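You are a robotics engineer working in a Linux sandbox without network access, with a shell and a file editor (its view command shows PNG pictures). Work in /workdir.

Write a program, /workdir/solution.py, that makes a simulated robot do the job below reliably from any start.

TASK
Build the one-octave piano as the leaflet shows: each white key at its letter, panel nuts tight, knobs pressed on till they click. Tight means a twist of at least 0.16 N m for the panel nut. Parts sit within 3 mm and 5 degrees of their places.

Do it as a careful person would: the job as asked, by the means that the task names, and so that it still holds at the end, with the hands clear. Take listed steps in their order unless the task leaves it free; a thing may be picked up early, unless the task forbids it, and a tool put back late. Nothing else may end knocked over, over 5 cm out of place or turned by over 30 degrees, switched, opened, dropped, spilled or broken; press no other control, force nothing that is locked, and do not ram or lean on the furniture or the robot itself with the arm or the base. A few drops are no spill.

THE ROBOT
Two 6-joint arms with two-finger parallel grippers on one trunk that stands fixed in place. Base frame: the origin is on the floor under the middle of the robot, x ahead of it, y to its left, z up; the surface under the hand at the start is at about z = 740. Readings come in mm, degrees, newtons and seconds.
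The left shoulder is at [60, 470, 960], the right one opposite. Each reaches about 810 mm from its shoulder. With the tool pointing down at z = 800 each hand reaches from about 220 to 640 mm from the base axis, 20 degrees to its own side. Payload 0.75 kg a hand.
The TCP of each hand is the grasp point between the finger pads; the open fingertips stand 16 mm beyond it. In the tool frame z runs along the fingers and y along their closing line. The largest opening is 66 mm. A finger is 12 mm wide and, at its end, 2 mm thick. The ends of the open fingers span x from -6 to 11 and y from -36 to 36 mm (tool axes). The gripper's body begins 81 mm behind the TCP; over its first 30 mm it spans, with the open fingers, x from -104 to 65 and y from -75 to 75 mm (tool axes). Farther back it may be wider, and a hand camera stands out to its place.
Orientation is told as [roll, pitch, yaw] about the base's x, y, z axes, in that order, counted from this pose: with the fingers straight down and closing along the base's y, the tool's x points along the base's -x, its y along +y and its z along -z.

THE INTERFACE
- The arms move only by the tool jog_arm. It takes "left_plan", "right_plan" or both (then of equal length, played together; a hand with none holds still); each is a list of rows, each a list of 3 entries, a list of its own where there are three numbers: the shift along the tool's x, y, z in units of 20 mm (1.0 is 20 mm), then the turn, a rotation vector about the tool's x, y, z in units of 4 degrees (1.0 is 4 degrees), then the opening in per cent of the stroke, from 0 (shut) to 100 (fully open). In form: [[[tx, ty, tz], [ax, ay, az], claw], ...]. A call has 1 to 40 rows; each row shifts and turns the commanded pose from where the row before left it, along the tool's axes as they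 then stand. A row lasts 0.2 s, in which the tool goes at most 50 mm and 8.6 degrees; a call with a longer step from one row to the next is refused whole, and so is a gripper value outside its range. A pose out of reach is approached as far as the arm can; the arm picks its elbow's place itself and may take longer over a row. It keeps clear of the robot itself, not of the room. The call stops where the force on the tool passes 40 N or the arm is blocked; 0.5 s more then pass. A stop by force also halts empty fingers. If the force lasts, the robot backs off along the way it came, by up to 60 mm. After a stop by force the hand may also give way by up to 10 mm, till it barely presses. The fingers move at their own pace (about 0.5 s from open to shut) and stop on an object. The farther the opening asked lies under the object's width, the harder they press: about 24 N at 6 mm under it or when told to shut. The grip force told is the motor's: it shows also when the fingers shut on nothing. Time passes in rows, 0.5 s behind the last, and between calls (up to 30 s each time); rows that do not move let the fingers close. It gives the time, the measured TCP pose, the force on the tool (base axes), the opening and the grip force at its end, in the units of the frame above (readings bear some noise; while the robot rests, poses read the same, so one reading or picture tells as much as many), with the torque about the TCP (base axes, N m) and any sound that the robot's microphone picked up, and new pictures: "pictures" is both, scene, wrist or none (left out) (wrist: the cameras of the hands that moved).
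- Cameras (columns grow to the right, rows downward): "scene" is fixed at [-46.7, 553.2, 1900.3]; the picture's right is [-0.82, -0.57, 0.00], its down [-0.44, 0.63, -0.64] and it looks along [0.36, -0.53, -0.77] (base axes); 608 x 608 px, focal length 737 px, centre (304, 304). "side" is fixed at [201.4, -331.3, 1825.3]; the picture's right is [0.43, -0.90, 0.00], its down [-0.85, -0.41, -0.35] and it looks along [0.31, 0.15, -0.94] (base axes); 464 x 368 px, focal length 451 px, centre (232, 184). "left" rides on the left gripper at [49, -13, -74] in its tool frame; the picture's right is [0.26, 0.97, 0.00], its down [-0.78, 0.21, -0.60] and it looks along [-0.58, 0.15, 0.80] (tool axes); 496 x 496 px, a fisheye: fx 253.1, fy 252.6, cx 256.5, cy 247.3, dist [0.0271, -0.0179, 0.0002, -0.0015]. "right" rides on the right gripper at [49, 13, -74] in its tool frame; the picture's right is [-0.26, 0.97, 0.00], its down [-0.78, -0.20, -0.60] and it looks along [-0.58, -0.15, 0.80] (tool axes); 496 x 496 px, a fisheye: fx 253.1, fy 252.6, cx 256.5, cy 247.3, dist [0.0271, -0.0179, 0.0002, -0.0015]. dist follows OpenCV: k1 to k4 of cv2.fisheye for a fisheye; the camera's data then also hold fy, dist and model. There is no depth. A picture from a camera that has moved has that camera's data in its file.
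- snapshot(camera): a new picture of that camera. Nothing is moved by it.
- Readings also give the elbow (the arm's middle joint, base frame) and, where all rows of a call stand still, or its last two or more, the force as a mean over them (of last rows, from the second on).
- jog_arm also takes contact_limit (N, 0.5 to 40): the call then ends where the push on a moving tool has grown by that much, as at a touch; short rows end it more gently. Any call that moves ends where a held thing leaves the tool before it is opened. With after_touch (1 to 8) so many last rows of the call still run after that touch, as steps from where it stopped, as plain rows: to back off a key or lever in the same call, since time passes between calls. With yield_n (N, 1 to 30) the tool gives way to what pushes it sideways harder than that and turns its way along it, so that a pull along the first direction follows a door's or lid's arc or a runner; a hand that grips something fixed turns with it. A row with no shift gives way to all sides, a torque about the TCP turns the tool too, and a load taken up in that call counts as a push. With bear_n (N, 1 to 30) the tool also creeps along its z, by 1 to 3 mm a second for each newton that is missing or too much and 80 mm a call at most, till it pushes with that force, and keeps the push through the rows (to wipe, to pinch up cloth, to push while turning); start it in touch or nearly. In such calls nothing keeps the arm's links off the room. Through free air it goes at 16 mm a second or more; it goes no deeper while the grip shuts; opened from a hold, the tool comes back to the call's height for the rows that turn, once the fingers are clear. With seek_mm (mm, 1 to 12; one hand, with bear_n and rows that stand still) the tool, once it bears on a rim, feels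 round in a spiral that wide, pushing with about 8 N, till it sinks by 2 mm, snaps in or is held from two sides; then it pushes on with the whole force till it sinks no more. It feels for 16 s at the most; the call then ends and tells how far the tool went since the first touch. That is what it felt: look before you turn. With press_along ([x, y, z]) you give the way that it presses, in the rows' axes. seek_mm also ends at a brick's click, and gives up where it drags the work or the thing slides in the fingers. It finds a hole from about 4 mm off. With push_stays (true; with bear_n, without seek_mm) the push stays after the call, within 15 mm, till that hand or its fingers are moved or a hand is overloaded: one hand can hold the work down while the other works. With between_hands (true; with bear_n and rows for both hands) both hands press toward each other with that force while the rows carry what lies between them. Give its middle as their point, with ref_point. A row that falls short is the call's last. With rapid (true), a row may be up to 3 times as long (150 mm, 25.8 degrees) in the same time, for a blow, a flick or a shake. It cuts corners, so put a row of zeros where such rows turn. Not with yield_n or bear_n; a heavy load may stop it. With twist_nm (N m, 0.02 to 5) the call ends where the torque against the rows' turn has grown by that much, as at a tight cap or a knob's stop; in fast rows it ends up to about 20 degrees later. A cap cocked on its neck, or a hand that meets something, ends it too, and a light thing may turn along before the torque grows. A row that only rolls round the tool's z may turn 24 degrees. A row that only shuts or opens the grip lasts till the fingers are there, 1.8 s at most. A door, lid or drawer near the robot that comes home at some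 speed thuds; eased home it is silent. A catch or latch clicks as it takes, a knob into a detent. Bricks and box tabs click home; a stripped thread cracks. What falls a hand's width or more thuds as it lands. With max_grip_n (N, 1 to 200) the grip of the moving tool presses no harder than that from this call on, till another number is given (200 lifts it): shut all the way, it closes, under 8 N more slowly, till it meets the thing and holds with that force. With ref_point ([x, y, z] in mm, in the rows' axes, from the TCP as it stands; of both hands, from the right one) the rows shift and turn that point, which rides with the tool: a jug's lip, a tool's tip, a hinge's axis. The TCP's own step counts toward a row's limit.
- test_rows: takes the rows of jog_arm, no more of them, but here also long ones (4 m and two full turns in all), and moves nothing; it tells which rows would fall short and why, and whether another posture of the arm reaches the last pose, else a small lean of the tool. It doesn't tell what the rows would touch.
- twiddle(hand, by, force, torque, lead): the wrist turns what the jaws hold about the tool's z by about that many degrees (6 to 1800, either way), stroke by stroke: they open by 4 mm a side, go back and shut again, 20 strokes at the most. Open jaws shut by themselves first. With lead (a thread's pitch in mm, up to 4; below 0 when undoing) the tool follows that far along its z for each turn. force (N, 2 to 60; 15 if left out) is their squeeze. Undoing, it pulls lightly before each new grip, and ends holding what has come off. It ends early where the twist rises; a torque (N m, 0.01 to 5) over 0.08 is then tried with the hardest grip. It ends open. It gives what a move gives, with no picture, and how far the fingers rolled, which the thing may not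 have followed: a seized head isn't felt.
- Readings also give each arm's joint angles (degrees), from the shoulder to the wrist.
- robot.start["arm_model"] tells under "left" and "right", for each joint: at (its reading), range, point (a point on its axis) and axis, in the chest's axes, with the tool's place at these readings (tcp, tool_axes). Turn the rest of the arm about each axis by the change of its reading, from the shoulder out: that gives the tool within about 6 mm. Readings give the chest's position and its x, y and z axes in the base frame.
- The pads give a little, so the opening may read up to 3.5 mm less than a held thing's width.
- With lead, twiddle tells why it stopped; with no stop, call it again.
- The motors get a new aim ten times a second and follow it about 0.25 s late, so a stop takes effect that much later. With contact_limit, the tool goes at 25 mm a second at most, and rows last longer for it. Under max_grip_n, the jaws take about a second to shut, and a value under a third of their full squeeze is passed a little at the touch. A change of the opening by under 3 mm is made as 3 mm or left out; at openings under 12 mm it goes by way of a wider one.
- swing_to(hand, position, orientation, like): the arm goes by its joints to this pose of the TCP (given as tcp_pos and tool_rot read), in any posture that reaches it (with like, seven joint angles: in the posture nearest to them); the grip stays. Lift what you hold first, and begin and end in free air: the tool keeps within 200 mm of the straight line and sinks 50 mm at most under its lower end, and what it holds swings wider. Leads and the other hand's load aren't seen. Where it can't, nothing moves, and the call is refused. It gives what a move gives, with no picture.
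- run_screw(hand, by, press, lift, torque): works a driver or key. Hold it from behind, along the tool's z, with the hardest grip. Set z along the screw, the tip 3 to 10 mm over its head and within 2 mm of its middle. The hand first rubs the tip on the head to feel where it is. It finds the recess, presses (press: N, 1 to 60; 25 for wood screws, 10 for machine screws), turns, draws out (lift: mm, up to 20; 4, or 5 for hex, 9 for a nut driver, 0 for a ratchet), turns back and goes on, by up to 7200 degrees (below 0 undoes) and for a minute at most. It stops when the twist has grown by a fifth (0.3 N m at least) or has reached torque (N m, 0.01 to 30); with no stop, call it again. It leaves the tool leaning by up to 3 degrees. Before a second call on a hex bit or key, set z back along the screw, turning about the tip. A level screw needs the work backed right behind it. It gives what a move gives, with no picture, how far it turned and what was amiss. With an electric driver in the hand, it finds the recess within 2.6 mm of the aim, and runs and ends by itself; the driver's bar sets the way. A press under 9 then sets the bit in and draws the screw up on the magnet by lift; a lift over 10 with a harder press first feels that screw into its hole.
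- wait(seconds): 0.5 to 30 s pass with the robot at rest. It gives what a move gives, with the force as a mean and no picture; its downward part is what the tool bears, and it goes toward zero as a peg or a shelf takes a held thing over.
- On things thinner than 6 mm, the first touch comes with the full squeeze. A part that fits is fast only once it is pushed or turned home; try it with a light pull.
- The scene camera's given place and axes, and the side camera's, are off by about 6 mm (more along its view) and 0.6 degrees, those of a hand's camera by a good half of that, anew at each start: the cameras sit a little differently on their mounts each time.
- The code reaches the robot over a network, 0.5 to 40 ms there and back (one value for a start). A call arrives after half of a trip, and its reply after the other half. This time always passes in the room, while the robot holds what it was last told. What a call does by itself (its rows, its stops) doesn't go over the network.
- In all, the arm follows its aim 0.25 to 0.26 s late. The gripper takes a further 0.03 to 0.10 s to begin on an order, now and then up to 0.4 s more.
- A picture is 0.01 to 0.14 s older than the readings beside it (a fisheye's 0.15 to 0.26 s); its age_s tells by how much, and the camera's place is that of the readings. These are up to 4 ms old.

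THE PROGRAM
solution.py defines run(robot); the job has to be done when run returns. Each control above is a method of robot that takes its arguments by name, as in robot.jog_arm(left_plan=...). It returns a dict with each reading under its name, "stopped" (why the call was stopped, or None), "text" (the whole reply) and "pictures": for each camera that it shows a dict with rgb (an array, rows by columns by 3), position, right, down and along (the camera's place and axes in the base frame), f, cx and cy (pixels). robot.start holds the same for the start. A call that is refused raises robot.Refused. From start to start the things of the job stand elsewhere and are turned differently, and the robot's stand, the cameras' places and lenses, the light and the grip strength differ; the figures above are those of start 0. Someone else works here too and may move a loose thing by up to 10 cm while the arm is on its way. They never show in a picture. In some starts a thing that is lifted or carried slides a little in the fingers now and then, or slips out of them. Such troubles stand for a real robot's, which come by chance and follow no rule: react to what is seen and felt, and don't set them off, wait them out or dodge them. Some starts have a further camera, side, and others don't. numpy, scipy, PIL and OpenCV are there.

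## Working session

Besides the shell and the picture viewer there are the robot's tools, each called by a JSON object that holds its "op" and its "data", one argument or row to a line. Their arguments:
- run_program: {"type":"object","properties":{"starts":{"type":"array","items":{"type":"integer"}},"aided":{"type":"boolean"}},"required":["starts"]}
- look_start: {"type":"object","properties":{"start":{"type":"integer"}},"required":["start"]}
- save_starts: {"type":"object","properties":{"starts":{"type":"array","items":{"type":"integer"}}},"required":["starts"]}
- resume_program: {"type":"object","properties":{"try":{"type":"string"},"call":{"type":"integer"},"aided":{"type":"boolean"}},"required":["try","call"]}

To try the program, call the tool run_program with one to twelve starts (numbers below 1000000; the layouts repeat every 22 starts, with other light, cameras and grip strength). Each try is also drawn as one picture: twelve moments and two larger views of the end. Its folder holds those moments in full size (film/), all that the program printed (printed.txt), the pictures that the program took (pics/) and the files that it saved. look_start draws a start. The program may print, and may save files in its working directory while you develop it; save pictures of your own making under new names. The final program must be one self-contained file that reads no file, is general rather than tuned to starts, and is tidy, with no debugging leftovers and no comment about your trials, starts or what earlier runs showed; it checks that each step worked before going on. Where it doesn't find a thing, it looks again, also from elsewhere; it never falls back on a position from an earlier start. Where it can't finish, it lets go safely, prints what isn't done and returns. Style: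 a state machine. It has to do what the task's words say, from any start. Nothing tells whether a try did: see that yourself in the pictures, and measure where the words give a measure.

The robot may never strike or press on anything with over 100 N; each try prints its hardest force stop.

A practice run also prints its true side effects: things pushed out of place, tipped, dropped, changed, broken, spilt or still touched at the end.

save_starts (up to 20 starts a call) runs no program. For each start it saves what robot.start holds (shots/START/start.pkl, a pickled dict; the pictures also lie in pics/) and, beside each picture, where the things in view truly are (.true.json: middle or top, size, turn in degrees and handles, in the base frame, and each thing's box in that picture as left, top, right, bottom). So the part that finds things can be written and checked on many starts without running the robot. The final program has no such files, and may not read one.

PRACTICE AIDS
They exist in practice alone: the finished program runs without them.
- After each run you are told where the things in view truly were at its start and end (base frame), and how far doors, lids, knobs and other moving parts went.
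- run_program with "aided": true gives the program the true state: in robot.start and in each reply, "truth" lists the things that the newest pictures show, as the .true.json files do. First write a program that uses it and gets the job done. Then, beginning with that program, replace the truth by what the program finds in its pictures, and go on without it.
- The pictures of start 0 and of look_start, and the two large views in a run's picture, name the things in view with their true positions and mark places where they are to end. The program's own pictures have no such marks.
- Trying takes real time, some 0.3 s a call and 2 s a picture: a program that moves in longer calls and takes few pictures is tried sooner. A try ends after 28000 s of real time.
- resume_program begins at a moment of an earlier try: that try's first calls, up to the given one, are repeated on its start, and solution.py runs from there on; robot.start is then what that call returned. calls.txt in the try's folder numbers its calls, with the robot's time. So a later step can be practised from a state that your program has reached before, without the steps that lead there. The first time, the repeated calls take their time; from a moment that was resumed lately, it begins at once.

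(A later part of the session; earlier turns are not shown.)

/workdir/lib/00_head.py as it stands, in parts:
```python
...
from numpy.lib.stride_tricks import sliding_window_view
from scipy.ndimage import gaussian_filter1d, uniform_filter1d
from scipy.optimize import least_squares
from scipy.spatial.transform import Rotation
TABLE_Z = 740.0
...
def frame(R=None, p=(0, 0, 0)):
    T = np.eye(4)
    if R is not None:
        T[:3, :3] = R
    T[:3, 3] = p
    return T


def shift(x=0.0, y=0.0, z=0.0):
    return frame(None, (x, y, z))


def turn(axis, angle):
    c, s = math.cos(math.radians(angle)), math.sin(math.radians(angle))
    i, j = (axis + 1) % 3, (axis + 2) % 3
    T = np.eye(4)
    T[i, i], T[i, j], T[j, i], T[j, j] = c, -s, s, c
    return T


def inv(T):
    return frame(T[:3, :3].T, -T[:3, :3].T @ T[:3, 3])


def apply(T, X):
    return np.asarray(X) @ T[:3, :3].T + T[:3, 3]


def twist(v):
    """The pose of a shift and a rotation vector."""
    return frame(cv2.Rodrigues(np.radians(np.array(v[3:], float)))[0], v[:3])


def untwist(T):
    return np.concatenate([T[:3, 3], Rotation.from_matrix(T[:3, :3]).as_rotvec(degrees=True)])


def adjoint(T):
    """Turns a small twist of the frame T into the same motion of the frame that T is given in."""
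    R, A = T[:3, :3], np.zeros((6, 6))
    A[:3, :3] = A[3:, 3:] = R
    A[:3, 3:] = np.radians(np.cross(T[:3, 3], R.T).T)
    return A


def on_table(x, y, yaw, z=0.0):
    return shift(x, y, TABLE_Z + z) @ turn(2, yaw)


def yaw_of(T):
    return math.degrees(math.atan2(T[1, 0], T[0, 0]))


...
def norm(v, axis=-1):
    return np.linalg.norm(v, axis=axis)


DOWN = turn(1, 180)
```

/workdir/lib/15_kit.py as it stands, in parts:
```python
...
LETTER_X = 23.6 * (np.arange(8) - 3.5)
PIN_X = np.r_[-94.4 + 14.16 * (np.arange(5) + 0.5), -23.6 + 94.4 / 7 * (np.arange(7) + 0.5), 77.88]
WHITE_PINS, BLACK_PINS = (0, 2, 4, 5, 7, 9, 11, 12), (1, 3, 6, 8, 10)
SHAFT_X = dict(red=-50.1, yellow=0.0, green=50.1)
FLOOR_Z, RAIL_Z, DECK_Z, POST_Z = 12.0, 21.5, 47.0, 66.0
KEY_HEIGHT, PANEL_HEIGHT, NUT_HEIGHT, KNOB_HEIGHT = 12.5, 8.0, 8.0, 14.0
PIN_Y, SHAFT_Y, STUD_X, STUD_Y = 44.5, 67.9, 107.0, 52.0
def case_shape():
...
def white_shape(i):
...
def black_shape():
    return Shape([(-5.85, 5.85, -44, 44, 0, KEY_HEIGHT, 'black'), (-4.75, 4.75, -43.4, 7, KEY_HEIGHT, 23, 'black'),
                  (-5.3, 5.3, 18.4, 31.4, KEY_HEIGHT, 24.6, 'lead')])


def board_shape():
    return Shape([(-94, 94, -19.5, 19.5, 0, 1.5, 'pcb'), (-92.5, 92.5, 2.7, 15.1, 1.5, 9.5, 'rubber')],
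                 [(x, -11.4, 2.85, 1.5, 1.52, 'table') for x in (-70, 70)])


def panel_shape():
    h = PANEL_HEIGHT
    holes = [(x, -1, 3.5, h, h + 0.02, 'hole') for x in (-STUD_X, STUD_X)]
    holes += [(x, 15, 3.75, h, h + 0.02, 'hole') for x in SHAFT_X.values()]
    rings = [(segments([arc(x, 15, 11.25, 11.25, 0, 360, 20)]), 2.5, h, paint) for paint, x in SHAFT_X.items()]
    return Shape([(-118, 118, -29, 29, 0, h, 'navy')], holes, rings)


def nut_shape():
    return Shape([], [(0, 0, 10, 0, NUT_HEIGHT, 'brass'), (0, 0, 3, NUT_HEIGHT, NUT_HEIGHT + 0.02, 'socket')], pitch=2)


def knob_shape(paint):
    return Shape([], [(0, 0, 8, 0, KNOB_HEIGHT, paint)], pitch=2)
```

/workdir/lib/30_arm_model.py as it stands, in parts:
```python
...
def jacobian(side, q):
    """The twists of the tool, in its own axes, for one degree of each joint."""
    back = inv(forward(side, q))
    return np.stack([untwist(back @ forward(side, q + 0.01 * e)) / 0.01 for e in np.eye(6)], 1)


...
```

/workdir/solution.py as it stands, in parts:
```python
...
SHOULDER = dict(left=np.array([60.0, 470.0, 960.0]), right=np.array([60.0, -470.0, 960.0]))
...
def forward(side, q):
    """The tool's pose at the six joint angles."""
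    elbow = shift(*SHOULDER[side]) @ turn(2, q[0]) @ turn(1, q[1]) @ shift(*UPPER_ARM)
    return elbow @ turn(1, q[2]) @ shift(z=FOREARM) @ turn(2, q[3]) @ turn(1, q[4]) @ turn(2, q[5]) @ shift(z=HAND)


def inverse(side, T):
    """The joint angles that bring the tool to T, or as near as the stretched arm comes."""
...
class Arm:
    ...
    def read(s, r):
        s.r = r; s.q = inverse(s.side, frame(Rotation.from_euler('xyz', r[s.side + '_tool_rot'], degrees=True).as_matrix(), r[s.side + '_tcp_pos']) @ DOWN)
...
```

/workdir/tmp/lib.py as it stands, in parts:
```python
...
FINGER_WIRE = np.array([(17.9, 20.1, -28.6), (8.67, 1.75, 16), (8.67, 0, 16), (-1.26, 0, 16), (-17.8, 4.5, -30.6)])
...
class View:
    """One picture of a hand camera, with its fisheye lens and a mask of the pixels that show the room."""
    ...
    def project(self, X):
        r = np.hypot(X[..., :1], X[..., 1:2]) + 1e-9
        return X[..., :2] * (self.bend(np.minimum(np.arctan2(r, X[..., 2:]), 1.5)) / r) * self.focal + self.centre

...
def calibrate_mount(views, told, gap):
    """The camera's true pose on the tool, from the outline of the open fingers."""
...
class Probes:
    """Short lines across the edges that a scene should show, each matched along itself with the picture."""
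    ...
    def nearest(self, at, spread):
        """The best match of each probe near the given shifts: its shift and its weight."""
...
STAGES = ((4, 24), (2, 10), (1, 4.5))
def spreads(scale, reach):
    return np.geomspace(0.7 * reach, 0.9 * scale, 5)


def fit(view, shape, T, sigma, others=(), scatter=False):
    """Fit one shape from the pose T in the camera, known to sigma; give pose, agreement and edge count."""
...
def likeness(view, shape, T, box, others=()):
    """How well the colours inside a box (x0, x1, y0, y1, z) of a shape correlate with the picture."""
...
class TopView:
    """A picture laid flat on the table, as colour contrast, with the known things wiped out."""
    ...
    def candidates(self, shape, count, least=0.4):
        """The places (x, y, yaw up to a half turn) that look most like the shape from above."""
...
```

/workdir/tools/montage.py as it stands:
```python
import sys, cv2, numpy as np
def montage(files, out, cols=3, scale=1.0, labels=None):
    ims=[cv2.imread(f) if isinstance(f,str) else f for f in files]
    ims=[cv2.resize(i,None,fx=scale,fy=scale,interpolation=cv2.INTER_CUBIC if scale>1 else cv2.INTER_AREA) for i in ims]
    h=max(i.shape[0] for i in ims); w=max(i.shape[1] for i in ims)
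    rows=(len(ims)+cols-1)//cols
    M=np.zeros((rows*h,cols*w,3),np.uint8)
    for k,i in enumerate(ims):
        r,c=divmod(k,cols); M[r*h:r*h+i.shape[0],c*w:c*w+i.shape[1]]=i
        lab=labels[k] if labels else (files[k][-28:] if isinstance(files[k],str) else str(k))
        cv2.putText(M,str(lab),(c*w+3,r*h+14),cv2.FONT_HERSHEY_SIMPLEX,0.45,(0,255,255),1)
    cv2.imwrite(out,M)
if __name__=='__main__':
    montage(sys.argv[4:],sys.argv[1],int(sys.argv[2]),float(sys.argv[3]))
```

```bash
cd /workdir; cat >> lib/15_kit.py <<'E'
Part = namedtuple('Part', 'name kind shape seat')
WHITE_NAMES = ('key C', 'key D', 'key E', 'key F', 'key G', 'key A', 'key B', 'wide key C')
CASE = Part('case', 'case', case_shape(), None)
BOARD = Part('contact board', 'board', board_shape(), shift(0, -32.9, FLOOR_Z))
WHITES = [Part(name, 'white', white_shape(i), shift(LETTER_X[i], -12.3, RAIL_Z)) for i, name in enumerate(WHITE_NAMES)]
BLACKS = [Part(f'black key {n}', 'black', black_shape(), shift(PIN_X[i], 7.7, RAIL_Z)) for n, i in enumerate(BLACK_PINS, 1)]
PANEL = Part('top panel', 'panel', panel_shape(), shift(0, 53, DECK_Z))
NUTS = [Part(f'{name} nut', 'nut', nut_shape(), shift(x, STUD_Y, DECK_Z + PANEL_HEIGHT))
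        for name, x in (('left', -STUD_X), ('right', STUD_X))]
KNOBS = [Part(f'{paint} knob', paint, knob_shape(paint), shift(x, SHAFT_Y, DECK_Z + PANEL_HEIGHT)) for paint, x in SHAFT_X.items()]
LEAFLET = [BOARD, *WHITES, *BLACKS, PANEL, *NUTS, *KNOBS]
BATTEN_HEIGHT = 14.0


E
cat > lib/40_world.py <<'E'
# ---------------------------------------------------------------- what is where

JOINT_DOUBT = np.array([1.5, 1.5, 1.5, 3.0, 3.0, 4.0])
POSTURE_DOUBT = np.array([0.6, 0.6, 0.6, 0.15, 0.15, 0.15])
READING_DOUBT = np.array([0.15, 0.15, 0.12, 0.05, 0.05, 0.05])
FREE = 1e3
LYING = np.array([FREE, FREE, 0.1, 0.05, 0.05, FREE])


class Hand:
    """The true pose of a tool: the arm's readings, a steady offset of each joint and a small local rest."""

    def __init__(self, side, slot, q):
        self.side, self.slot, self.q = side, slice(slot, slot + 12), q
        self.offsets, self.rest, self.mount, self.parent = np.zeros(6), np.zeros(6), None, None

    @property
    def pose(self):
        return forward(self.side, self.q + self.offsets) @ twist(self.rest)

    @property
    def camera(self):
        return self.pose @ self.mount

    def readings_for(self, T):
        return inverse(self.side, T @ inv(twist(self.rest))) - self.offsets

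    def freedom(self):
        return np.hstack([jacobian(self.side, self.q + self.offsets), np.eye(6)])

    def correct(self, change):
        self.offsets, self.rest = self.offsets + change[:6], self.rest + change[6:]


class Thing:
    """A piece of the kit, with its pose on the table, in a hand or in the case."""

    def __init__(self, part, slot):
        self.part, self.slot = part, slice(slot, slot + 6)
        self.parent, self.local, self.found = None, None, False
        self.agreement, self.edges, self.misses = 0.0, 0.0, 0
        self.letters, self.nearest = np.zeros(len(WHITES)), np.inf

    @property
    def shape(self):
        return self.part.shape

    @property
    def pose(self):
        return self.local if self.parent is None else self.parent.pose @ self.local

    def freedom(self):
        return np.eye(6)

    def correct(self, change):
        if self.local is not None:
            self.local = self.local @ twist(change)


class World:
    """One Kalman filter over the errors of both arms and the poses of all things."""

    def __init__(self, joints):
        self.hands = {side: Hand(side, 12 * i, q) for i, (side, q) in enumerate(joints.items())}
        self.things = [Thing(part, 24 + 6 * i) for i, part in enumerate([CASE, *LEAFLET])]
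        self.case = self.things[0]
        self.P = np.diag(np.r_[JOINT_DOUBT, POSTURE_DOUBT, JOINT_DOUBT, POSTURE_DOUBT, np.zeros(6 * len(self.things))] ** 2)

    def thing(self, part):
        return next(t for t in self.things if t.part.name == part.name)

    # ---- the filter

    def sway(self, node):
        """How the state's errors move a hand or thing, as a twist of the base frame."""
        S = np.zeros((6, len(self.P)))
        while node is not None:
            S[:, node.slot] = adjoint(node.pose) @ node.freedom()
            node = node.parent
        return S

    def relative(self, thing, other_sway):
        return adjoint(inv(thing.pose)) @ (self.sway(thing) - other_sway)

    def correct(self, change):
        for node in (*self.hands.values(), *self.things):
            node.correct(change[node.slot])

    def gain(self, H, information):
        return self.P @ H.T @ np.linalg.inv(np.eye(len(H)) + information @ H @ self.P @ H.T)

    def shrink(self, H, information):
        self.P = self.P - self.gain(H, information) @ information @ H @ self.P
        self.P = (self.P + self.P.T) / 2

    def tell(self, thing, pose, sigma, against=None):
        """Take in that a thing has this pose, to sigma in its own axes, against a hand, a thing or the table."""
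        information, total = np.diag(1 / np.square(sigma)), np.zeros(len(self.P))
        for _ in range(3):
            H = self.relative(thing, self.sway(against))
            error = untwist(inv(thing.pose) @ (pose if against is None else against.pose @ pose))
            change = self.gain(H, information) @ information @ (error + H @ total) - total
            self.correct(change)
            total += change
        self.shrink(H, information)

    def loosen(self, thing, sigma):
        self.P[thing.slot, thing.slot] += np.diag(np.square(sigma))

    def put(self, thing, pose, sigma, parent=None):
        """Forget what was known of a thing's pose and begin anew."""
        self.P[thing.slot, :] = self.P[:, thing.slot] = 0
        thing.parent, thing.local = parent, pose if parent is None else inv(parent.pose) @ pose
        thing.found, thing.misses = True, 0
        self.loosen(thing, sigma)

    def attach(self, thing, parent):
        """From now on the thing moves with this hand or thing, or lies still."""
        A = np.eye(len(self.P))
        A[thing.slot] = self.relative(thing, self.sway(parent))
        self.P = A @ self.P @ A.T
        thing.parent, thing.local = parent, thing.pose if parent is None else inv(parent.pose) @ thing.pose

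    def moved(self, hand, q):
        step = untwist(inv(forward(hand.side, hand.q)) @ forward(hand.side, q))
        keep, rest = math.exp(-norm(step[:3]) / 120 - norm(step[3:]) / 30), slice(hand.slot.start + 6, hand.slot.stop)
        hand.q, hand.rest = q, keep * hand.rest
        self.P[rest, :] *= keep
        self.P[:, rest] *= keep
        self.P[rest, rest] += np.diag((1 - keep ** 2) * POSTURE_DOUBT ** 2 + READING_DOUBT ** 2)

    # ---- pictures

    def scene(self, hand, things):
        back = inv(hand.camera)
        return [(t.shape, back @ t.pose) for t in things]

    def others(self, hand, thing=None):
        return self.scene(hand, [t for t in self.things if t.found and t is not thing])

    def observe(self, hand, view):
        """Fit all found things to a picture and note how well each agrees with it."""
        things, total = [t for t in self.things if t.found], np.zeros(len(self.P))
        for t in self.things:
            t.agreement = t.edges = 0.0
        for (scale, reach), finer in zip((*STAGES, (1, 2.5)), (10, 4, 0, 0)):
            scene, sway, last = self.scene(hand, things), self.sway(hand), reach < 3
            H = np.array([self.relative(t, sway) for t in things])
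            distance = np.array([max(norm(apply(T, shape.middle)), 80) for shape, T in scene])
            variance = np.einsum('tij,tij->ti', H @ self.P, H) * [[1] * 3 + [math.radians(t.shape.radius) ** 2] * 3 for t in things]
            doubt = 2 * np.sqrt(np.abs(variance.sum(1))) * view.focal[0] / distance
            which = [i for i, t in enumerate(things) if doubt[i] >= finer and distance[i] < 520 and not (last and t.agreement < 0.3)]
            if not which:
                continue
            probes = Probes(view, scene, which, scale, reach, learn=last)
            stack, change = H[which].reshape(-1, len(self.P)), np.zeros(len(self.P))
            for spread in spreads(scale, reach):
                found, w = probes.nearest((probes.slope * (H @ change)[probes.thing]).sum(1), spread)
                blocks = [self.evidence(probes, i, found, w / scale ** 2, distance[i]) for i in which]
                information = block_diag(*[b[:, :6] for b in blocks])
                pull = np.concatenate([b[:, 6] for b in blocks])
                change = self.gain(stack, information) @ (pull + information @ stack @ total) - total
            if last:
                self.shrink(stack, information)
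            elif scale == 1:
                at = (probes.slope * (H @ change)[probes.thing]).sum(1)
                for i in which:
                    things[i].agreement, things[i].edges = probes.agreement(at, i)
            self.correct(change)
            total += change

    @staticmethod
    def evidence(probes, i, found, w, distance):
        """Information matrix and pull of one thing's edges, held to what the shape's own errors allow."""
        mine = probes.thing == i
        J = probes.slope[mine]
        block = (J.T * w[mine]) @ np.c_[J, found[mine]] * 5 / (1 + probes.strength[mine].sum() / 30)
        floor = np.array([0.05 + 0.0015 * distance] * 3 + [0.08] * 3) ** 2
        return np.linalg.solve(np.eye(6) + block[:, :6] * floor, block)

    def anchor(self, hand, view):
        """Find the case in a picture whose camera is known only roughly; True if that worked."""
        top, best = TopView(view, hand.camera, [], 20), (0.0, None)
        for x, y, yaw in top.candidates(CASE.shape, 2, 0.3):
            for half, (roll, pitch) in itertools.product((0, 180), ((0, 0), (3, 0), (-3, 0), (0, 3), (0, -3))):
                guess = inv(hand.camera) @ on_table(x, y, yaw + half) @ twist([0, 0, 0, roll, pitch, 0])
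                T, agreement, edges = fit(view, CASE.shape, guess, (20, 20, 20, 4, 4, 6), scatter=True)
                if edges > 60 and agreement > best[0]:
                    best = agreement, T
        if best[0] < 0.5:
            return False
        if not self.case.found:
            pose = hand.camera @ best[1]
            self.put(self.case, on_table(*pose[:2, 3], yaw_of(pose)), (50, 50, 0.05, 0.02, 0.02, 10))
        self.tell(self.case, hand.mount @ best[1], (2, 2, 2, 0.6, 0.6, 0.6), hand)
        return True

    def search(self, hand, view):
        """Look through a picture for the things that are missing; True if any turned up."""
        news, tops = False, {}
        for kind in dict.fromkeys(t.part.kind for t in self.things if not t.found):
            missing = [t for t in self.things if t.part.kind == kind and not t.found]
            z = BATTEN_HEIGHT if kind == 'panel' else 0
            height = 22 if kind in ('case', 'panel') else 10
            if height not in tops:
                tops[height] = TopView(view, hand.camera, self.others(hand), height)
            for x, y, yaw in tops[height].candidates(missing[0].shape, len(missing) + 2):
                best = self.examine(hand, view, missing[0].part, on_table(x, y, yaw, z)) if missing else None
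                if best:
                    part, pose = best
                    thing = next((t for t in missing if t.part is part), missing[0])
                    missing.remove(thing)
                    self.put(thing, pose @ shift(tail_x(part) - tail_x(thing.part)), (3, 3, 0.05, 0.02, 0.02, 2))
                    thing.letters, thing.nearest = np.zeros(len(WHITES)), np.inf
                    self.read_letter(hand, view, thing)
                    news, tops = True, {}
        return news

    def examine(self, hand, view, part, guess):
        """The part and pose that a place in the picture shows, or None."""
        camera, others, best = hand.camera, self.others(hand), (0.0, None, None)
        variants = [WHITES[i] for i in (0, 1, 2, 7)] if part.kind == 'white' else [part]
        for variant, half in itertools.product(variants, (0, 180) if len(part.shape.boxes) else (0,)):
            start = inv(camera) @ guess @ turn(2, half) @ shift(-0.7 * tail_x(variant))
            T, agreement, edges = fit(view, variant.shape, start, (5, 7, 0.5, 0.2, 0.2, 5), others, scatter=True)
            lo, hi = variant.shape.lo - 4, variant.shape.hi + 4
            score = agreement + likeness(view, variant.shape, T, (lo[0], hi[0], lo[1], hi[1], min(hi[2] - 4, 12)), others)
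            if edges > 0.5 * variant.shape.radius * 200 / norm(T[:3, 3]) and score > best[0]:
                best = score, variant, camera @ T
        if best[0] < 1.2:
            return None
        return best[1], on_table(*best[2][:2, 3], yaw_of(best[2]), guess[2, 3] - TABLE_Z)

    def read_letter(self, hand, view, thing):
        """Weigh the letters that a loose white key may bear, and share them out anew among the loose keys."""
        if thing.part.kind != 'white':
            return
        T, others, scores = inv(hand.camera) @ thing.pose, self.others(hand, thing), []
        distance = norm(apply(T, (0, -50, KEY_HEIGHT)))
        for part in WHITES:
            fitted, agreement, _ = fit(view, part.shape, T @ shift(tail_x(thing.part) - tail_x(part)), (1, 1.5, 0.5, 0.2, 0.2, 1), others)
            scores.append(agreement + likeness(view, part.shape, fitted, (-9, 9, -60, -42, KEY_HEIGHT), others))
        thing.letters += (np.array(scores) - max(scores)) * (200 / distance) ** 2
        thing.nearest = min(thing.nearest, distance)
        loose = [t for t in self.things if t.part.kind == 'white' and t.parent is None]
        parts = [t.part for t in loose]
        votes = [[t.letters[WHITE_NAMES.index(p.name)] * t.found for p in parts] for t in loose]
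        for t, k in zip(loose, linear_sum_assignment(votes, maximize=True)[1]):
            if t.found and parts[k] is not t.part:
                t.local = t.local @ shift(tail_x(t.part) - tail_x(parts[k]))
                self.loosen(t, (1.5, 0.5, 0, 0, 0, 1))
            t.part = parts[k]


E
python - <<'E'
p='/workdir/lib/00_head.py'; s=open(p).read()
s=s.replace("from scipy.ndimage","from scipy.linalg import block_diag\nfrom scipy.ndimage").replace("import least_squares","import least_squares, linear_sum_assignment")
open(p,'w').write(s)
p='/workdir/lib/15_kit.py'; s=open(p).read()
s=s.replace("BATTEN_HEIGHT = 14.0\n","""BATTEN_HEIGHT = 14.0


def tail_x(part):
    \"\"\"How far the tail of a white key lies beside its middle.\"\"\"
    return part.shape.boxes[-1, 0].mean() if part.kind == 'white' else 0.0
""")
open(p,'w').write(s)
E
cat > lib/50_arm.py <<'E'
# ---------------------------------------------------------------- moving an arm

class Trouble(Exception):
    """A step did not work."""


def line(side, start, end, step):
    """Poses on the straight way between two tool poses, turning the way round that the wrist can."""
    D = Rotation.from_matrix(end[:3, :3] @ start[:3, :3].T)
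    change = inverse(side, end) - inverse(side, start)
    spin = math.degrees(2 * math.atan2(*D.as_quat()[2:]))
    spin += 360 * round((change[0] - change[5] - spin) / 360)
    swing = untwist(turn(2, -spin) @ frame(D.as_matrix()))
    n = int(max(norm(end[:3, 3] - start[:3, 3]) / step, math.hypot(spin, norm(swing)) / min(5.0, step / 3))) + 1
    return [frame((turn(2, u * spin) @ twist(u * swing) @ start)[:3, :3], start[:3, 3] + u * (end[:3, 3] - start[:3, 3]))
            for u in np.arange(1, n + 1) / n]


class Arm:
    """Drives one soft arm to true poses.  It aims beyond each joint's sag and friction, and learns both."""
    FULL_GAP = 66.0

    def __init__(self, robot, world, side):
        self.robot, self.world, self.side, self.hand = robot, world, side, world.hands[side]
        self.sag = np.array([0.0, -0.35, 0.0, 0.0, -0.2, 0.0])
        self.friction = np.array([0.13, 0.85, 0.45, 0.12, 0.1, 0.1])
        self.opening, self.reply = self.FULL_GAP, robot.start
        self.aim, self.aim_known = self.reading(robot.start, side), False

    @staticmethod
    def reading(reply, side):
        return frame(Rotation.from_euler('xyz', reply[side + '_tool_rot'], degrees=True).as_matrix(), reply[side + '_tcp_pos']) @ DOWN

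    @property
    def pose(self):
        return self.hand.pose

    @property
    def gap(self):
        return self.reply[self.side + '_finger_gap']

    def call(self, control, **arguments):
        self.reply = getattr(self.robot, control)(**arguments)
        self.world.moved(self.hand, inverse(self.side, self.reading(self.reply, self.side)))
        return self.reply

    def lose_aim(self):
        """After a call that steered by itself, the commanded pose can only be guessed."""
        self.aim, self.aim_known = forward(self.side, self.hand.q + self.sag), False

    def regain_aim(self):
        if not self.aim_known:
            self.aim, self.aim_known = forward(self.side, self.hand.q + self.sag), True
            angles = Rotation.from_matrix((self.aim @ DOWN)[:3, :3]).as_euler('xyz', degrees=True)
            self.call('swing_to', hand=self.side, position=self.aim[:3, 3].tolist(), orientation=angles.tolist(),
                      like=list(self.reply[self.side + '_joint angles']))

    def send(self, aims, picture=False, **options):
        """Play commanded poses as rows; True if they all ran."""
        rows = []
        for aim in aims:
            step = untwist(inv(self.aim) @ aim)
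            n = int(max(norm(step[:3]) / 48, norm(step[3:]) / 8.3)) + 1
            for k in range(n):
                step = untwist(inv(self.aim) @ aim) / (n - k)
                rows.append([(step[:3] / 20).tolist(), (step[3:] / 4).tolist(), float(100 * self.opening / self.FULL_GAP)])
                self.aim = self.aim @ twist(step)
        while rows:
            batch, rows = rows[:40], rows[40:]
            self.call('jog_arm', **{self.side + '_plan': batch}, pictures='wrist' if picture and not rows else 'none', **options)
            if self.reply['stopped']:
                self.lose_aim()
                return False
        return True

    def follow(self, poses, picture=False, free=True):
        """Lead the tool through true poses.  In free air, where it comes to rest teaches sag and friction."""
        q = np.vstack([self.hand.q, self.hand.readings_for(np.array(poses))])
        way = np.clip((q[1:] - q[np.maximum(np.arange(len(poses)) - 1, 0)]) / 0.04, -1, 1)
        aims = [forward(self.side, v) for v in q[1:] + self.sag + way * self.friction]
        if not self.send(aims + aims[-1:] * (3 if picture else 1), picture):
            raise Trouble(f'the {self.side} arm was stopped ({self.reply["stopped"]})')
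        if free:
            short = np.clip(q[-1] - self.hand.q, -0.6, 0.6) * (np.abs(way[-1]) > 0.9) * (1, 1, 1, 0.4, 0.4, 0.4)
            self.sag += 0.45 * short
            self.friction = np.clip(self.friction + 0.25 * short * way[-1], 0.04, (0.4, 1.4, 0.9, 0.3, 0.3, 0.3))

    def move(self, *goals, step=20.0, picture=False, free=True):
        """Go straight from goal to goal, slowing down before the last."""
        poses = [self.pose]
        for goal in goals:
            poses += line(self.side, poses[-1], goal, step)
        last = untwist(inv(poses[-1]) @ poses[-2])
        if norm(last[:3]) > 5 or norm(last[3:]) > 1.5:
            poses[-1:-1] = [poses[-1] @ twist(u * last) for u in (0.35, 0.08)]
        self.follow(poses[1:], picture, free)

    def stay(self, rows=3, picture=False):
        self.send([self.aim] * rows, picture)

    def set_opening(self, opening, picture=False):
        self.opening = min(opening, self.FULL_GAP)
        self.stay(6, picture)

    def view(self):
        """The newest picture of this hand."""
        pictures = self.reply['pictures'] if self.side in self.reply['pictures'] else self.robot.snapshot(camera=self.side)['pictures']
        return View(pictures[self.side])


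E
cat > src/s1.py <<'E'
import pickle
SURVEY = dict(right=[(380,-170,950),(470,-200,930),(480,-380,920),(500,-540,920),(310,-520,920),(290,-340,920),(280,-150,920)],
              left=[(380,70,950),(470,130,930),(480,290,920),(310,250,920),(280,60,920)])
def run(robot):
    world = World({s: inverse(s, Arm.reading(robot.start, s)) for s in SHOULDER}); arms = {s: Arm(robot, world, s) for s in SHOULDER}
    log = []
    for a in arms.values(): a.regain_aim()
    arms['left'].move(shift(300, 400, 1000) @ DOWN, step=30)
    for side in ('right', 'left'):
        a = arms[side]
        for p in SURVEY[side]:
            a.move(shift(*p) @ DOWN, step=30, picture=True); log.append((side, a.hand.q, a.gap, a.reply['pictures'][side], p, a.sag.copy(), a.friction.copy()))
        if side == 'right': a.move(shift(300, -450, 1000) @ DOWN, step=30)
    pickle.dump((robot.start, log), open('log.pkl', 'wb'))
E
cat lib/*.py src/s1.py > solution.py
```

```text
(no output)
```

{"op": "run_program", "data": {
  "starts": [1,2,4,7,12,17],
  "aided": true
}}

```text
start 1: the program ran to its end; ended at 43 s after 16 calls; force stops 0; side effects: none; picture: runs/009_start1/film.png
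truly, at the start (base frame, mm): piano case middle [523.0, -177.0, 773.0], turned -94.0 degrees; contact board middle [383.0, -210.0, 745.0], turned -90.0 degrees; white piano key middle [542.0, -436.0, 752.0], turned -77.0 degrees; white piano key middle [380.0, 1.0, 752.0], turned -91.0 degrees; white piano key middle [508.0, 126.0, 752.0], turned 155.0 degrees; white piano key middle [556.0, -348.0, 752.0], turned -87.0 degrees; white piano key middle [380.0, -415.0, 752.0], turned -87.0 degrees; white piano key middle [626.0, 218.0, 752.0], turned 113.0 degrees; white piano key middle [330.0, -353.0, 752.0], turned -90.0 degrees; wide piano key middle [562.0, -17.0, 752.0], turned -90.0 degrees; black piano key middle [633.0, 68.0, 752.0], turned -179.0 degrees; black piano key middle [343.0, -62.0, 752.0], turned -93.0 degrees; black piano key middle [531.0, -517.0, 752.0], turned 106.0 degrees; black piano key middle [384.0, 85.0, 752.0], turned -68.0 degrees; black piano key middle [453.0, -565.0, 752.0], turned -2.0 degrees; top panel middle [298.0, -206.0, 758.0], turned -86.0 degrees
truly, at the end (base frame, mm): piano case middle [523.0, -177.0, 773.0], turned -94.0 degrees; contact board middle [383.0, -210.0, 745.0], turned -90.0 degrees; white piano key middle [542.0, -436.0, 752.0], turned -77.0 degrees; white piano key middle [380.0, 1.0, 752.0], turned -91.0 degrees; white piano key middle [508.0, 126.0, 752.0], turned 155.0 degrees; white piano key middle [556.0, -348.0, 752.0], turned -87.0 degrees; white piano key middle [380.0, -415.0, 752.0], turned -87.0 degrees; white piano key middle [626.0, 218.0, 752.0], turned 113.0 degrees; white piano key middle [330.0, -353.0, 752.0], turned -90.0 degrees; wide piano key middle [562.0, -17.0, 752.0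], turned -90.0 degrees; black piano key middle [633.0, 68.0, 752.0], turned -179.0 degrees; black piano key middle [343.0, -62.0, 752.0], turned -93.0 degrees; black piano key middle [531.0, -517.0, 752.0], turned 106.0 degrees; black piano key middle [384.0, 85.0, 752.0], turned -68.0 degrees; black piano key middle [453.0, -565.0, 752.0], turned -2.0 degrees; top panel middle [298.0, -206.0, 758.0], turned -86.0 degrees

start 2: the program ran to its end; ended at 43 s after 16 calls; force stops 0; side effects: none; picture: runs/009_start2/film.png
truly, at the start (base frame, mm): piano case middle [572.0, -159.0, 773.0], turned -87.0 degrees; contact board middle [395.0, -126.0, 745.0], turned -93.0 degrees; white piano key middle [565.0, -371.0, 752.0], turned -87.0 degrees; white piano key middle [369.0, 26.0, 752.0], turned -95.0 degrees; white piano key middle [533.0, 146.0, 752.0], turned -79.0 degrees; white piano key middle [551.0, -320.0, 752.0], turned -97.0 degrees; white piano key middle [392.0, -362.0, 752.0], turned -88.0 degrees; white piano key middle [743.0, 247.0, 752.0], turned -30.0 degrees; white piano key middle [351.0, -293.0, 752.0], turned -102.0 degrees; wide piano key middle [514.0, 16.0, 752.0], turned -115.0 degrees; black piano key middle [674.0, 77.0, 752.0], turned -65.0 degrees; black piano key middle [381.0, 73.0, 752.0], turned -84.0 degrees; black piano key middle [589.0, -412.0, 752.0], turned -84.0 degrees; black piano key middle [409.0, 185.0, 752.0], turned -162.0 degrees; black piano key middle [674.0, -550.0, 752.0], turned -43.0 degrees; top panel middle [303.0, -132.0, 758.0], turned -92.0 degrees
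truly, at the end (base frame, mm): piano case middle [572.0, -159.0, 773.0], turned -87.0 degrees; contact board middle [395.0, -126.0, 745.0], turned -93.0 degrees; white piano key middle [565.0, -371.0, 752.0], turned -87.0 degrees; white piano key middle [369.0, 26.0, 752.0], turned -95.0 degrees; white piano key middle [533.0, 146.0, 752.0], turned -79.0 degrees; white piano key middle [551.0, -320.0, 752.0], turned -97.0 degrees; white piano key middle [392.0, -362.0, 752.0], turned -88.0 degrees; white piano key middle [743.0, 247.0, 752.0], turned -30.0 degrees; white piano key middle [351.0, -293.0, 752.0], turned -102.0 degrees; wide piano key middle [514.0, 16.0, 752.0], turned -115.0 degrees; black piano key middle [674.0, 77.0, 752.0], turned -65.0 degrees; black piano key middle [381.0, 73.0, 752.0], turned -84.0 degrees; black piano key middle [589.0, -412.0, 752.0], turned -84.0 degrees; black piano key middle [409.0, 185.0, 752.0], turned -162.0 degrees; black piano key middle [674.0, -550.0, 752.0], turned -43.0 degrees; top panel middle [303.0, -132.0, 758.0], turned -92.0 degrees

start 4: the program ran to its end; ended at 43 s after 16 calls; force stops 0; side effects: none; picture: runs/009_start4/film.png
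truly, at the start (base frame, mm): piano case middle [574.0, -155.0, 773.0], turned -95.0 degrees; contact board middle [422.0, -157.0, 745.0], turned -93.0 degrees; white piano key middle [548.0, -359.0, 752.0], turned -86.0 degrees; white piano key middle [391.0, 23.0, 752.0], turned -95.0 degrees; white piano key middle [538.0, 139.0, 752.0], turned -91.0 degrees; white piano key middle [546.0, -316.0, 752.0], turned -91.0 degrees; white piano key middle [398.0, -377.0, 752.0], turned -70.0 degrees; white piano key middle [565.0, 222.0, 752.0], turned 47.0 degrees; white piano key middle [352.0, -290.0, 752.0], turned -93.0 degrees; wide piano key middle [630.0, 38.0, 752.0], turned -79.0 degrees; black piano key middle [548.0, 96.0, 752.0], turned -99.0 degrees; black piano key middle [365.0, 86.0, 752.0], turned 84.0 degrees; black piano key middle [574.0, -448.0, 752.0], turned 43.0 degrees; black piano key middle [395.0, 167.0, 752.0], turned -118.0 degrees; black piano key middle [530.0, -545.0, 752.0], turned 172.0 degrees; top panel middle [316.0, -128.0, 758.0], turned -94.0 degrees
truly, at the end (base frame, mm): piano case middle [574.0, -155.0, 773.0], turned -95.0 degrees; contact board middle [422.0, -157.0, 745.0], turned -93.0 degrees; white piano key middle [548.0, -359.0, 752.0], turned -86.0 degrees; white piano key middle [391.0, 23.0, 752.0], turned -95.0 degrees; white piano key middle [538.0, 139.0, 752.0], turned -91.0 degrees; white piano key middle [546.0, -316.0, 752.0], turned -91.0 degrees; white piano key middle [398.0, -377.0, 752.0], turned -70.0 degrees; white piano key middle [565.0, 222.0, 752.0], turned 47.0 degrees; white piano key middle [352.0, -290.0, 752.0], turned -93.0 degrees; wide piano key middle [630.0, 38.0, 752.0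], turned -79.0 degrees; black piano key middle [548.0, 96.0, 752.0], turned -99.0 degrees; black piano key middle [365.0, 86.0, 752.0], turned 84.0 degrees; black piano key middle [574.0, -448.0, 752.0], turned 43.0 degrees; black piano key middle [395.0, 167.0, 752.0], turned -118.0 degrees; black piano key middle [530.0, -545.0, 752.0], turned 172.0 degrees; top panel middle [316.0, -128.0, 758.0], turned -94.0 degrees

start 7: the program ran to its end; ended at 43 s after 16 calls; force stops 0; side effects: none; picture: runs/009_start7/film.png
truly, at the start (base frame, mm): piano case middle [591.0, -201.0, 773.0], turned -90.0 degrees; contact board middle [401.0, -196.0, 745.0], turned -84.0 degrees; white piano key middle [538.0, -417.0, 752.0], turned -91.0 degrees; white piano key middle [404.0, -12.0, 752.0], turned -92.0 degrees; white piano key middle [496.0, 108.0, 752.0], turned -100.0 degrees; white piano key middle [606.0, -361.0, 752.0], turned -93.0 degrees; white piano key middle [358.0, -414.0, 752.0], turned -96.0 degrees; white piano key middle [638.0, 198.0, 752.0], turned -10.0 degrees; white piano key middle [367.0, -346.0, 752.0], turned -74.0 degrees; wide piano key middle [572.0, -23.0, 752.0], turned -71.0 degrees; black piano key middle [584.0, 54.0, 752.0], turned -83.0 degrees; black piano key middle [352.0, 44.0, 752.0], turned -105.0 degrees; black piano key middle [532.0, -475.0, 752.0], turned 72.0 degrees; black piano key middle [482.0, 221.0, 752.0], turned 6.0 degrees; black piano key middle [502.0, -569.0, 752.0], turned -109.0 degrees; top panel middle [322.0, -174.0, 758.0], turned -90.0 degrees
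truly, at the end (base frame, mm): piano case middle [591.0, -201.0, 773.0], turned -90.0 degrees; contact board middle [401.0, -196.0, 745.0], turned -84.0 degrees; white piano key middle [538.0, -417.0, 752.0], turned -91.0 degrees; white piano key middle [404.0, -12.0, 752.0], turned -92.0 degrees; white piano key middle [496.0, 108.0, 752.0], turned -100.0 degrees; white piano key middle [606.0, -361.0, 752.0], turned -93.0 degrees; white piano key middle [358.0, -414.0, 752.0], turned -96.0 degrees; white piano key middle [638.0, 198.0, 752.0], turned -10.0 degrees; white piano key middle [367.0, -346.0, 752.0], turned -74.0 degrees; wide piano key middle [572.0, -23.0, 752.0], turned -71.0 degrees; black piano key middle [584.0, 54.0, 752.0], turned -83.0 degrees; black piano key middle [352.0, 44.0, 752.0], turned -105.0 degrees; black piano key middle [532.0, -475.0, 752.0], turned 72.0 degrees; black piano key middle [482.0, 221.0, 752.0], turned 6.0 degrees; black piano key middle [502.0, -569.0, 752.0], turned -109.0 degrees; top panel middle [322.0, -174.0, 758.0], turned -90.0 degrees

start 12: the program ran to its end; ended at 42 s after 16 calls; force stops 0; side effects: none; picture: runs/009_start12/film.png
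truly, at the start (base frame, mm): piano case middle [615.0, -140.0, 773.0], turned 89.0 degrees; contact board middle [463.0, -135.0, 745.0], turned -83.0 degrees; white piano key middle [567.0, -371.0, 752.0], turned -91.0 degrees; white piano key middle [399.0, 53.0, 752.0], turned -91.0 degrees; white piano key middle [650.0, 158.0, 752.0], turned -95.0 degrees; white piano key middle [580.0, -300.0, 752.0], turned -80.0 degrees; white piano key middle [379.0, -364.0, 752.0], turned -89.0 degrees; white piano key middle [732.0, 249.0, 752.0], turned 127.0 degrees; white piano key middle [435.0, -316.0, 752.0], turned -89.0 degrees; wide piano key middle [580.0, 18.0, 752.0], turned -87.0 degrees; black piano key middle [648.0, 70.0, 752.0], turned -78.0 degrees; black piano key middle [489.0, 149.0, 752.0], turned 89.0 degrees; black piano key middle [691.0, -390.0, 752.0], turned 177.0 degrees; black piano key middle [493.0, 224.0, 752.0], turned -84.0 degrees; black piano key middle [601.0, -565.0, 752.0], turned -78.0 degrees; top panel middle [356.0, -166.0, 758.0], turned -78.0 degrees
truly, at the end (base frame, mm): piano case middle [615.0, -140.0, 773.0], turned 89.0 degrees; contact board middle [463.0, -135.0, 745.0], turned -83.0 degrees; white piano key middle [567.0, -371.0, 752.0], turned -91.0 degrees; white piano key middle [399.0, 53.0, 752.0], turned -91.0 degrees; white piano key middle [650.0, 158.0, 752.0], turned -95.0 degrees; white piano key middle [580.0, -300.0, 752.0], turned -80.0 degrees; white piano key middle [379.0, -364.0, 752.0], turned -89.0 degrees; white piano key middle [732.0, 249.0, 752.0], turned 127.0 degrees; white piano key middle [435.0, -316.0, 752.0], turned -89.0 degrees; wide piano key middle [580.0, 18.0, 752.0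], turned -87.0 degrees; black piano key middle [648.0, 70.0, 752.0], turned -78.0 degrees; black piano key middle [489.0, 149.0, 752.0], turned 89.0 degrees; black piano key middle [691.0, -390.0, 752.0], turned 177.0 degrees; black piano key middle [493.0, 224.0, 752.0], turned -84.0 degrees; black piano key middle [601.0, -565.0, 752.0], turned -78.0 degrees; top panel middle [356.0, -166.0, 758.0], turned -78.0 degrees

start 17: the program ran to its end; ended at 43 s after 16 calls; force stops 0; side effects: none; picture: runs/009_start17/film.png
truly, at the start (base frame, mm): piano case middle [610.0, -117.0, 773.0], turned 86.0 degrees; contact board middle [455.0, -136.0, 745.0], turned 99.0 degrees; white piano key middle [585.0, -368.0, 752.0], turned -83.0 degrees; white piano key middle [429.0, 43.0, 752.0], turned -90.0 degrees; white piano key middle [587.0, 165.0, 752.0], turned -65.0 degrees; white piano key middle [590.0, -311.0, 752.0], turned 91.0 degrees; white piano key middle [411.0, -375.0, 752.0], turned -100.0 degrees; white piano key middle [677.0, 274.0, 752.0], turned -115.0 degrees; white piano key middle [415.0, -304.0, 752.0], turned -99.0 degrees; wide piano key middle [624.0, 44.0, 752.0], turned -85.0 degrees; black piano key middle [633.0, 92.0, 752.0], turned -85.0 degrees; black piano key middle [438.0, 94.0, 752.0], turned -93.0 degrees; black piano key middle [598.0, -421.0, 752.0], turned -106.0 degrees; black piano key middle [445.0, 184.0, 752.0], turned -99.0 degrees; black piano key middle [535.0, -543.0, 752.0], turned 18.0 degrees; top panel middle [349.0, -130.0, 758.0], turned -90.0 degrees
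truly, at the end (base frame, mm): piano case middle [610.0, -117.0, 773.0], turned 86.0 degrees; contact board middle [455.0, -136.0, 745.0], turned 99.0 degrees; white piano key middle [585.0, -368.0, 752.0], turned -83.0 degrees; white piano key middle [429.0, 43.0, 752.0], turned -90.0 degrees; white piano key middle [587.0, 165.0, 752.0], turned -65.0 degrees; white piano key middle [590.0, -311.0, 752.0], turned 91.0 degrees; white piano key middle [411.0, -375.0, 752.0], turned -100.0 degrees; white piano key middle [677.0, 274.0, 752.0], turned -115.0 degrees; white piano key middle [415.0, -304.0, 752.0], turned -99.0 degrees; wide piano key middle [624.0, 44.0, 752.0], turned -85.0 degrees; black piano key middle [633.0, 92.0, 752.0], turned -85.0 degrees; black piano key middle [438.0, 94.0, 752.0], turned -93.0 degrees; black piano key middle [598.0, -421.0, 752.0], turned -106.0 degrees; black piano key middle [445.0, 184.0, 752.0], turned -99.0 degrees; black piano key middle [535.0, -543.0, 752.0], turned 18.0 degrees; top panel middle [349.0, -130.0, 758.0], turned -90.0 degrees
```

```bash
cd /workdir; cat > tools/dl.py <<'E'
import glob, pickle, sys, time, json, os
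os.environ.setdefault('OPENBLAS_NUM_THREADS','1')
_src=''.join(open(f).read() for f in sorted(glob.glob('/workdir/lib/*.py')))
open('/workdir/tmp/lib.py','w').write(_src)
exec(compile(_src,'/workdir/tmp/lib.py','exec'))
np.set_printoptions(suppress=True,linewidth=220,precision=2)
sys.path.insert(0,'/workdir/tools')
from montage import montage
def truth(start):
    T={}
    for f in sorted(glob.glob(f'/workdir/shots/{start%22}/pics/*.true.json'),key=lambda f:'scene' not in f):
        for t in json.load(open(f))['things']: T.setdefault((t['name'],tuple(t['centre'])),t)
    return list(T.values())
def draw(view, scene, S=1, box=None, gamma=0.7, mask=True):
    im=(255*(np.clip(view.rgb[:,:,::-1],0,255)/255)**gamma).astype(np.uint8)
    im=cv2.resize(im,None,fx=S,fy=S,interpolation=cv2.INTER_CUBIC)
    if mask:
        m=cv2.resize(view.free,None,fx=S,fy=S,interpolation=cv2.INTER_NEAREST); cs,_=cv2.findContours(m,cv2.RETR_LIST,cv2.CHAIN_APPROX_NONE); cv2.drawContours(im,cs,-1,(255,120,0),1)
    if scene:
      pr=Probes(view,scene,range(len(scene)),1,4)
      if len(pr.uv):
        sh,w=pr.nearest(np.zeros(len(pr.uv)),3.0); q=w/(pr.strength+1e-9)*(1+(sh/1.8)**2)**2
        for uv,s,w,st in zip(pr.uv,sh,q,pr.strength):
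            if st<0.05: continue
            c=(0,255,0) if (w>0.3 and abs(s)<0.6) else (0,255,255) if (w>.3 and abs(s)<1.3) else (0,0,255) if w>0.3 else (255,0,255)
            p=((uv+.5)*S-.5)
            cv2.circle(im,(int(round(p[0]*8)),int(round(p[1]*8))),4 if S<2 else 7,c,-1,cv2.LINE_AA,3)
    if box is not None: im=im[int(box[1]*S):int(box[3]*S),int(box[0]*S):int(box[2]*S)]
    return im
E
cat > tools/s1.py <<'E'
exec(open('/workdir/tools/dl.py').read())
ims=[]
for s in (1,2,4,7,12,17):
    st,log=pickle.load(open(f'runs/009_start{s}/log.pkl','rb'))
    for side in ('left','right'):
        L=[l for l in log if l[0]==side]; V=[View(l[3]) for l in L]
        told=inv(forward(side,L[0][1]))@V[0].told
        M=calibrate_mount(V,told,L[0][2]); one=np.array([untwist(M@inv(calibrate_mount([v],told,L[0][2]))) for v in V])
        print(s,side,untwist(inv(told)@M),'single: max',np.abs(one).max(0),'med',np.median(np.abs(one),0))
        if s in(1,7):
            v=V[0]; v.rgb=np.mean([x.rgb for x in V],0); im=draw(v,[],2,mask=False)
            for sd in(-1,1):
                W=(FINGER_WIRE+(0,33,0))*(1,sd,1)
                for a in (0,2,3):
                    for u in np.linspace(0,1,12):
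                        p=v.project(apply(inv(M),W[a]+u*(W[a+1]-W[a])))*2+.5; cv2.circle(im,(int(p[0]),int(p[1])),1,(0,255,0),-1)
            ims.append(im[280:900,100:992])
    print('  sag',log[6][5],log[6][6],log[-1][5],log[-1][6], 'err',np.array([forward(l[0],l[1])[:3,3]-l[4] for l in log]).std(0))
montage(ims,'tmp/a.png',2,.8)
E
python tools/s1.py
```

```text
1 left [-0.71 -4.56  5.81  0.09  0.4  -0.1 ] single: max [0.08 0.12 0.14 0.28 0.16 0.21] med [0.04 0.09 0.03 0.1  0.11 0.12]
1 right [-1.91 -2.11  1.32 -0.   -0.06 -0.14] single: max [0.08 0.07 0.17 0.23 0.19 0.15] med [0.04 0.03 0.08 0.05 0.08 0.03]
  sag [ 0.01 -0.65 -0.54  0.   -0.13 -0.01] [0.14 0.65 0.55 0.12 0.21 0.1 ] [-0.01 -0.66 -0.74  0.    0.03  0.01] [0.15 0.54 0.46 0.12 0.17 0.15] err [0.6  1.02 3.87]
2 left [-5.85 -1.42  1.87  0.39 -0.27  0.31] single: max [0.04 0.05 0.06 0.12 0.11 0.16] med [0.03 0.01 0.04 0.07 0.06 0.07]
2 right [-3.85  0.89  1.84  0.37 -0.06  0.2 ] single: max [0.05 0.12 0.19 0.34 0.12 0.26] med [0.02 0.06 0.1  0.18 0.05 0.12]
  sag [ 0.11 -0.67 -0.36  0.   -0.2   0.02] [0.07 0.59 0.41 0.12 0.2  0.04] [-0.02 -0.85 -0.37  0.   -0.04 -0.04] [0.2  0.52 0.35 0.12 0.16 0.13] err [0.99 0.63 3.82]
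4 left [ 4.19  2.    3.   -0.25  0.64 -0.12] single: max [0.06 0.08 0.14 0.14 0.18 0.19] med [0.03 0.03 0.08 0.03 0.12 0.07]
4 right [-0.22 -1.08 -3.85  0.27  0.04 -0.01] single: max [0.04 0.1  0.09 0.14 0.11 0.1 ] med [0.03 0.01 0.06 0.12 0.02 0.06]
  sag [-0.04 -0.74 -0.4   0.   -0.11 -0.05] [0.14 0.52 0.51 0.12 0.17 0.13] [-0.01 -0.79 -0.49  0.   -0.01 -0.07] [0.15 0.52 0.45 0.12 0.19 0.09] err [1.02 1.15 3.85]
7 left [ 1.37 -0.54  9.5   0.   -0.22 -0.19] single: max [0.02 0.1  0.07 0.23 0.12 0.19] med [0.01 0.03 0.04 0.13 0.09 0.05]
7 right [ 2.08  3.04  6.93 -0.41  0.07  0.12] single: max [0.08 0.07 0.31 0.17 0.16 0.12] med [0.02 0.02 0.09 0.1  0.08 0.03]
  sag [ 0.06 -0.76 -0.25  0.   -0.21  0.04] [0.04 0.54 0.53 0.12 0.11 0.04] [ 0.01 -0.9  -0.24  0.   -0.17 -0.03] [0.13 0.52 0.37 0.12 0.15 0.08] err [0.88 0.57 3.89]
12 left [-0.02  2.71 -4.37 -0.09 -0.07 -0.02] single: max [0.06 0.1  0.11 0.25 0.11 0.23] med [0.04 0.02 0.07 0.04 0.03 0.08]
12 right [ 0.56 -4.42 -1.79  0.02 -0.31  0.35] single: max [0.09 0.03 0.26 0.12 0.08 0.07] med [0.02 0.02 0.08 0.05 0.01 0.05]
  sag [-0.07 -0.76 -0.4   0.   -0.01 -0.04] [0.09 0.47 0.45 0.12 0.15 0.12] [-0.08 -0.92 -0.43  0.   -0.12 -0.08] [0.22 0.65 0.54 0.12 0.18 0.17] err [1.17 0.75 3.66]
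17 left [ 3.37  1.78 -3.16  0.06  0.57  0.12] single: max [0.08 0.11 0.09 0.16 0.06 0.17] med [0.04 0.06 0.06 0.11 0.04 0.11]
17 right [ 5.02  1.06 -4.46 -0.35 -0.19 -0.1 ] single: max [0.1  0.08 0.22 0.18 0.23 0.17] med [0.02 0.02 0.04 0.11 0.06 0.07]
  sag [-0.09 -0.81 -0.45  0.   -0.14 -0.06] [0.04 0.55 0.41 0.12 0.23 0.04] [ 0.04 -0.91 -0.32  0.   -0.06  0.04] [0.17 0.6  0.42 0.12 0.17 0.13] err [1.06 0.65 3.61]
```

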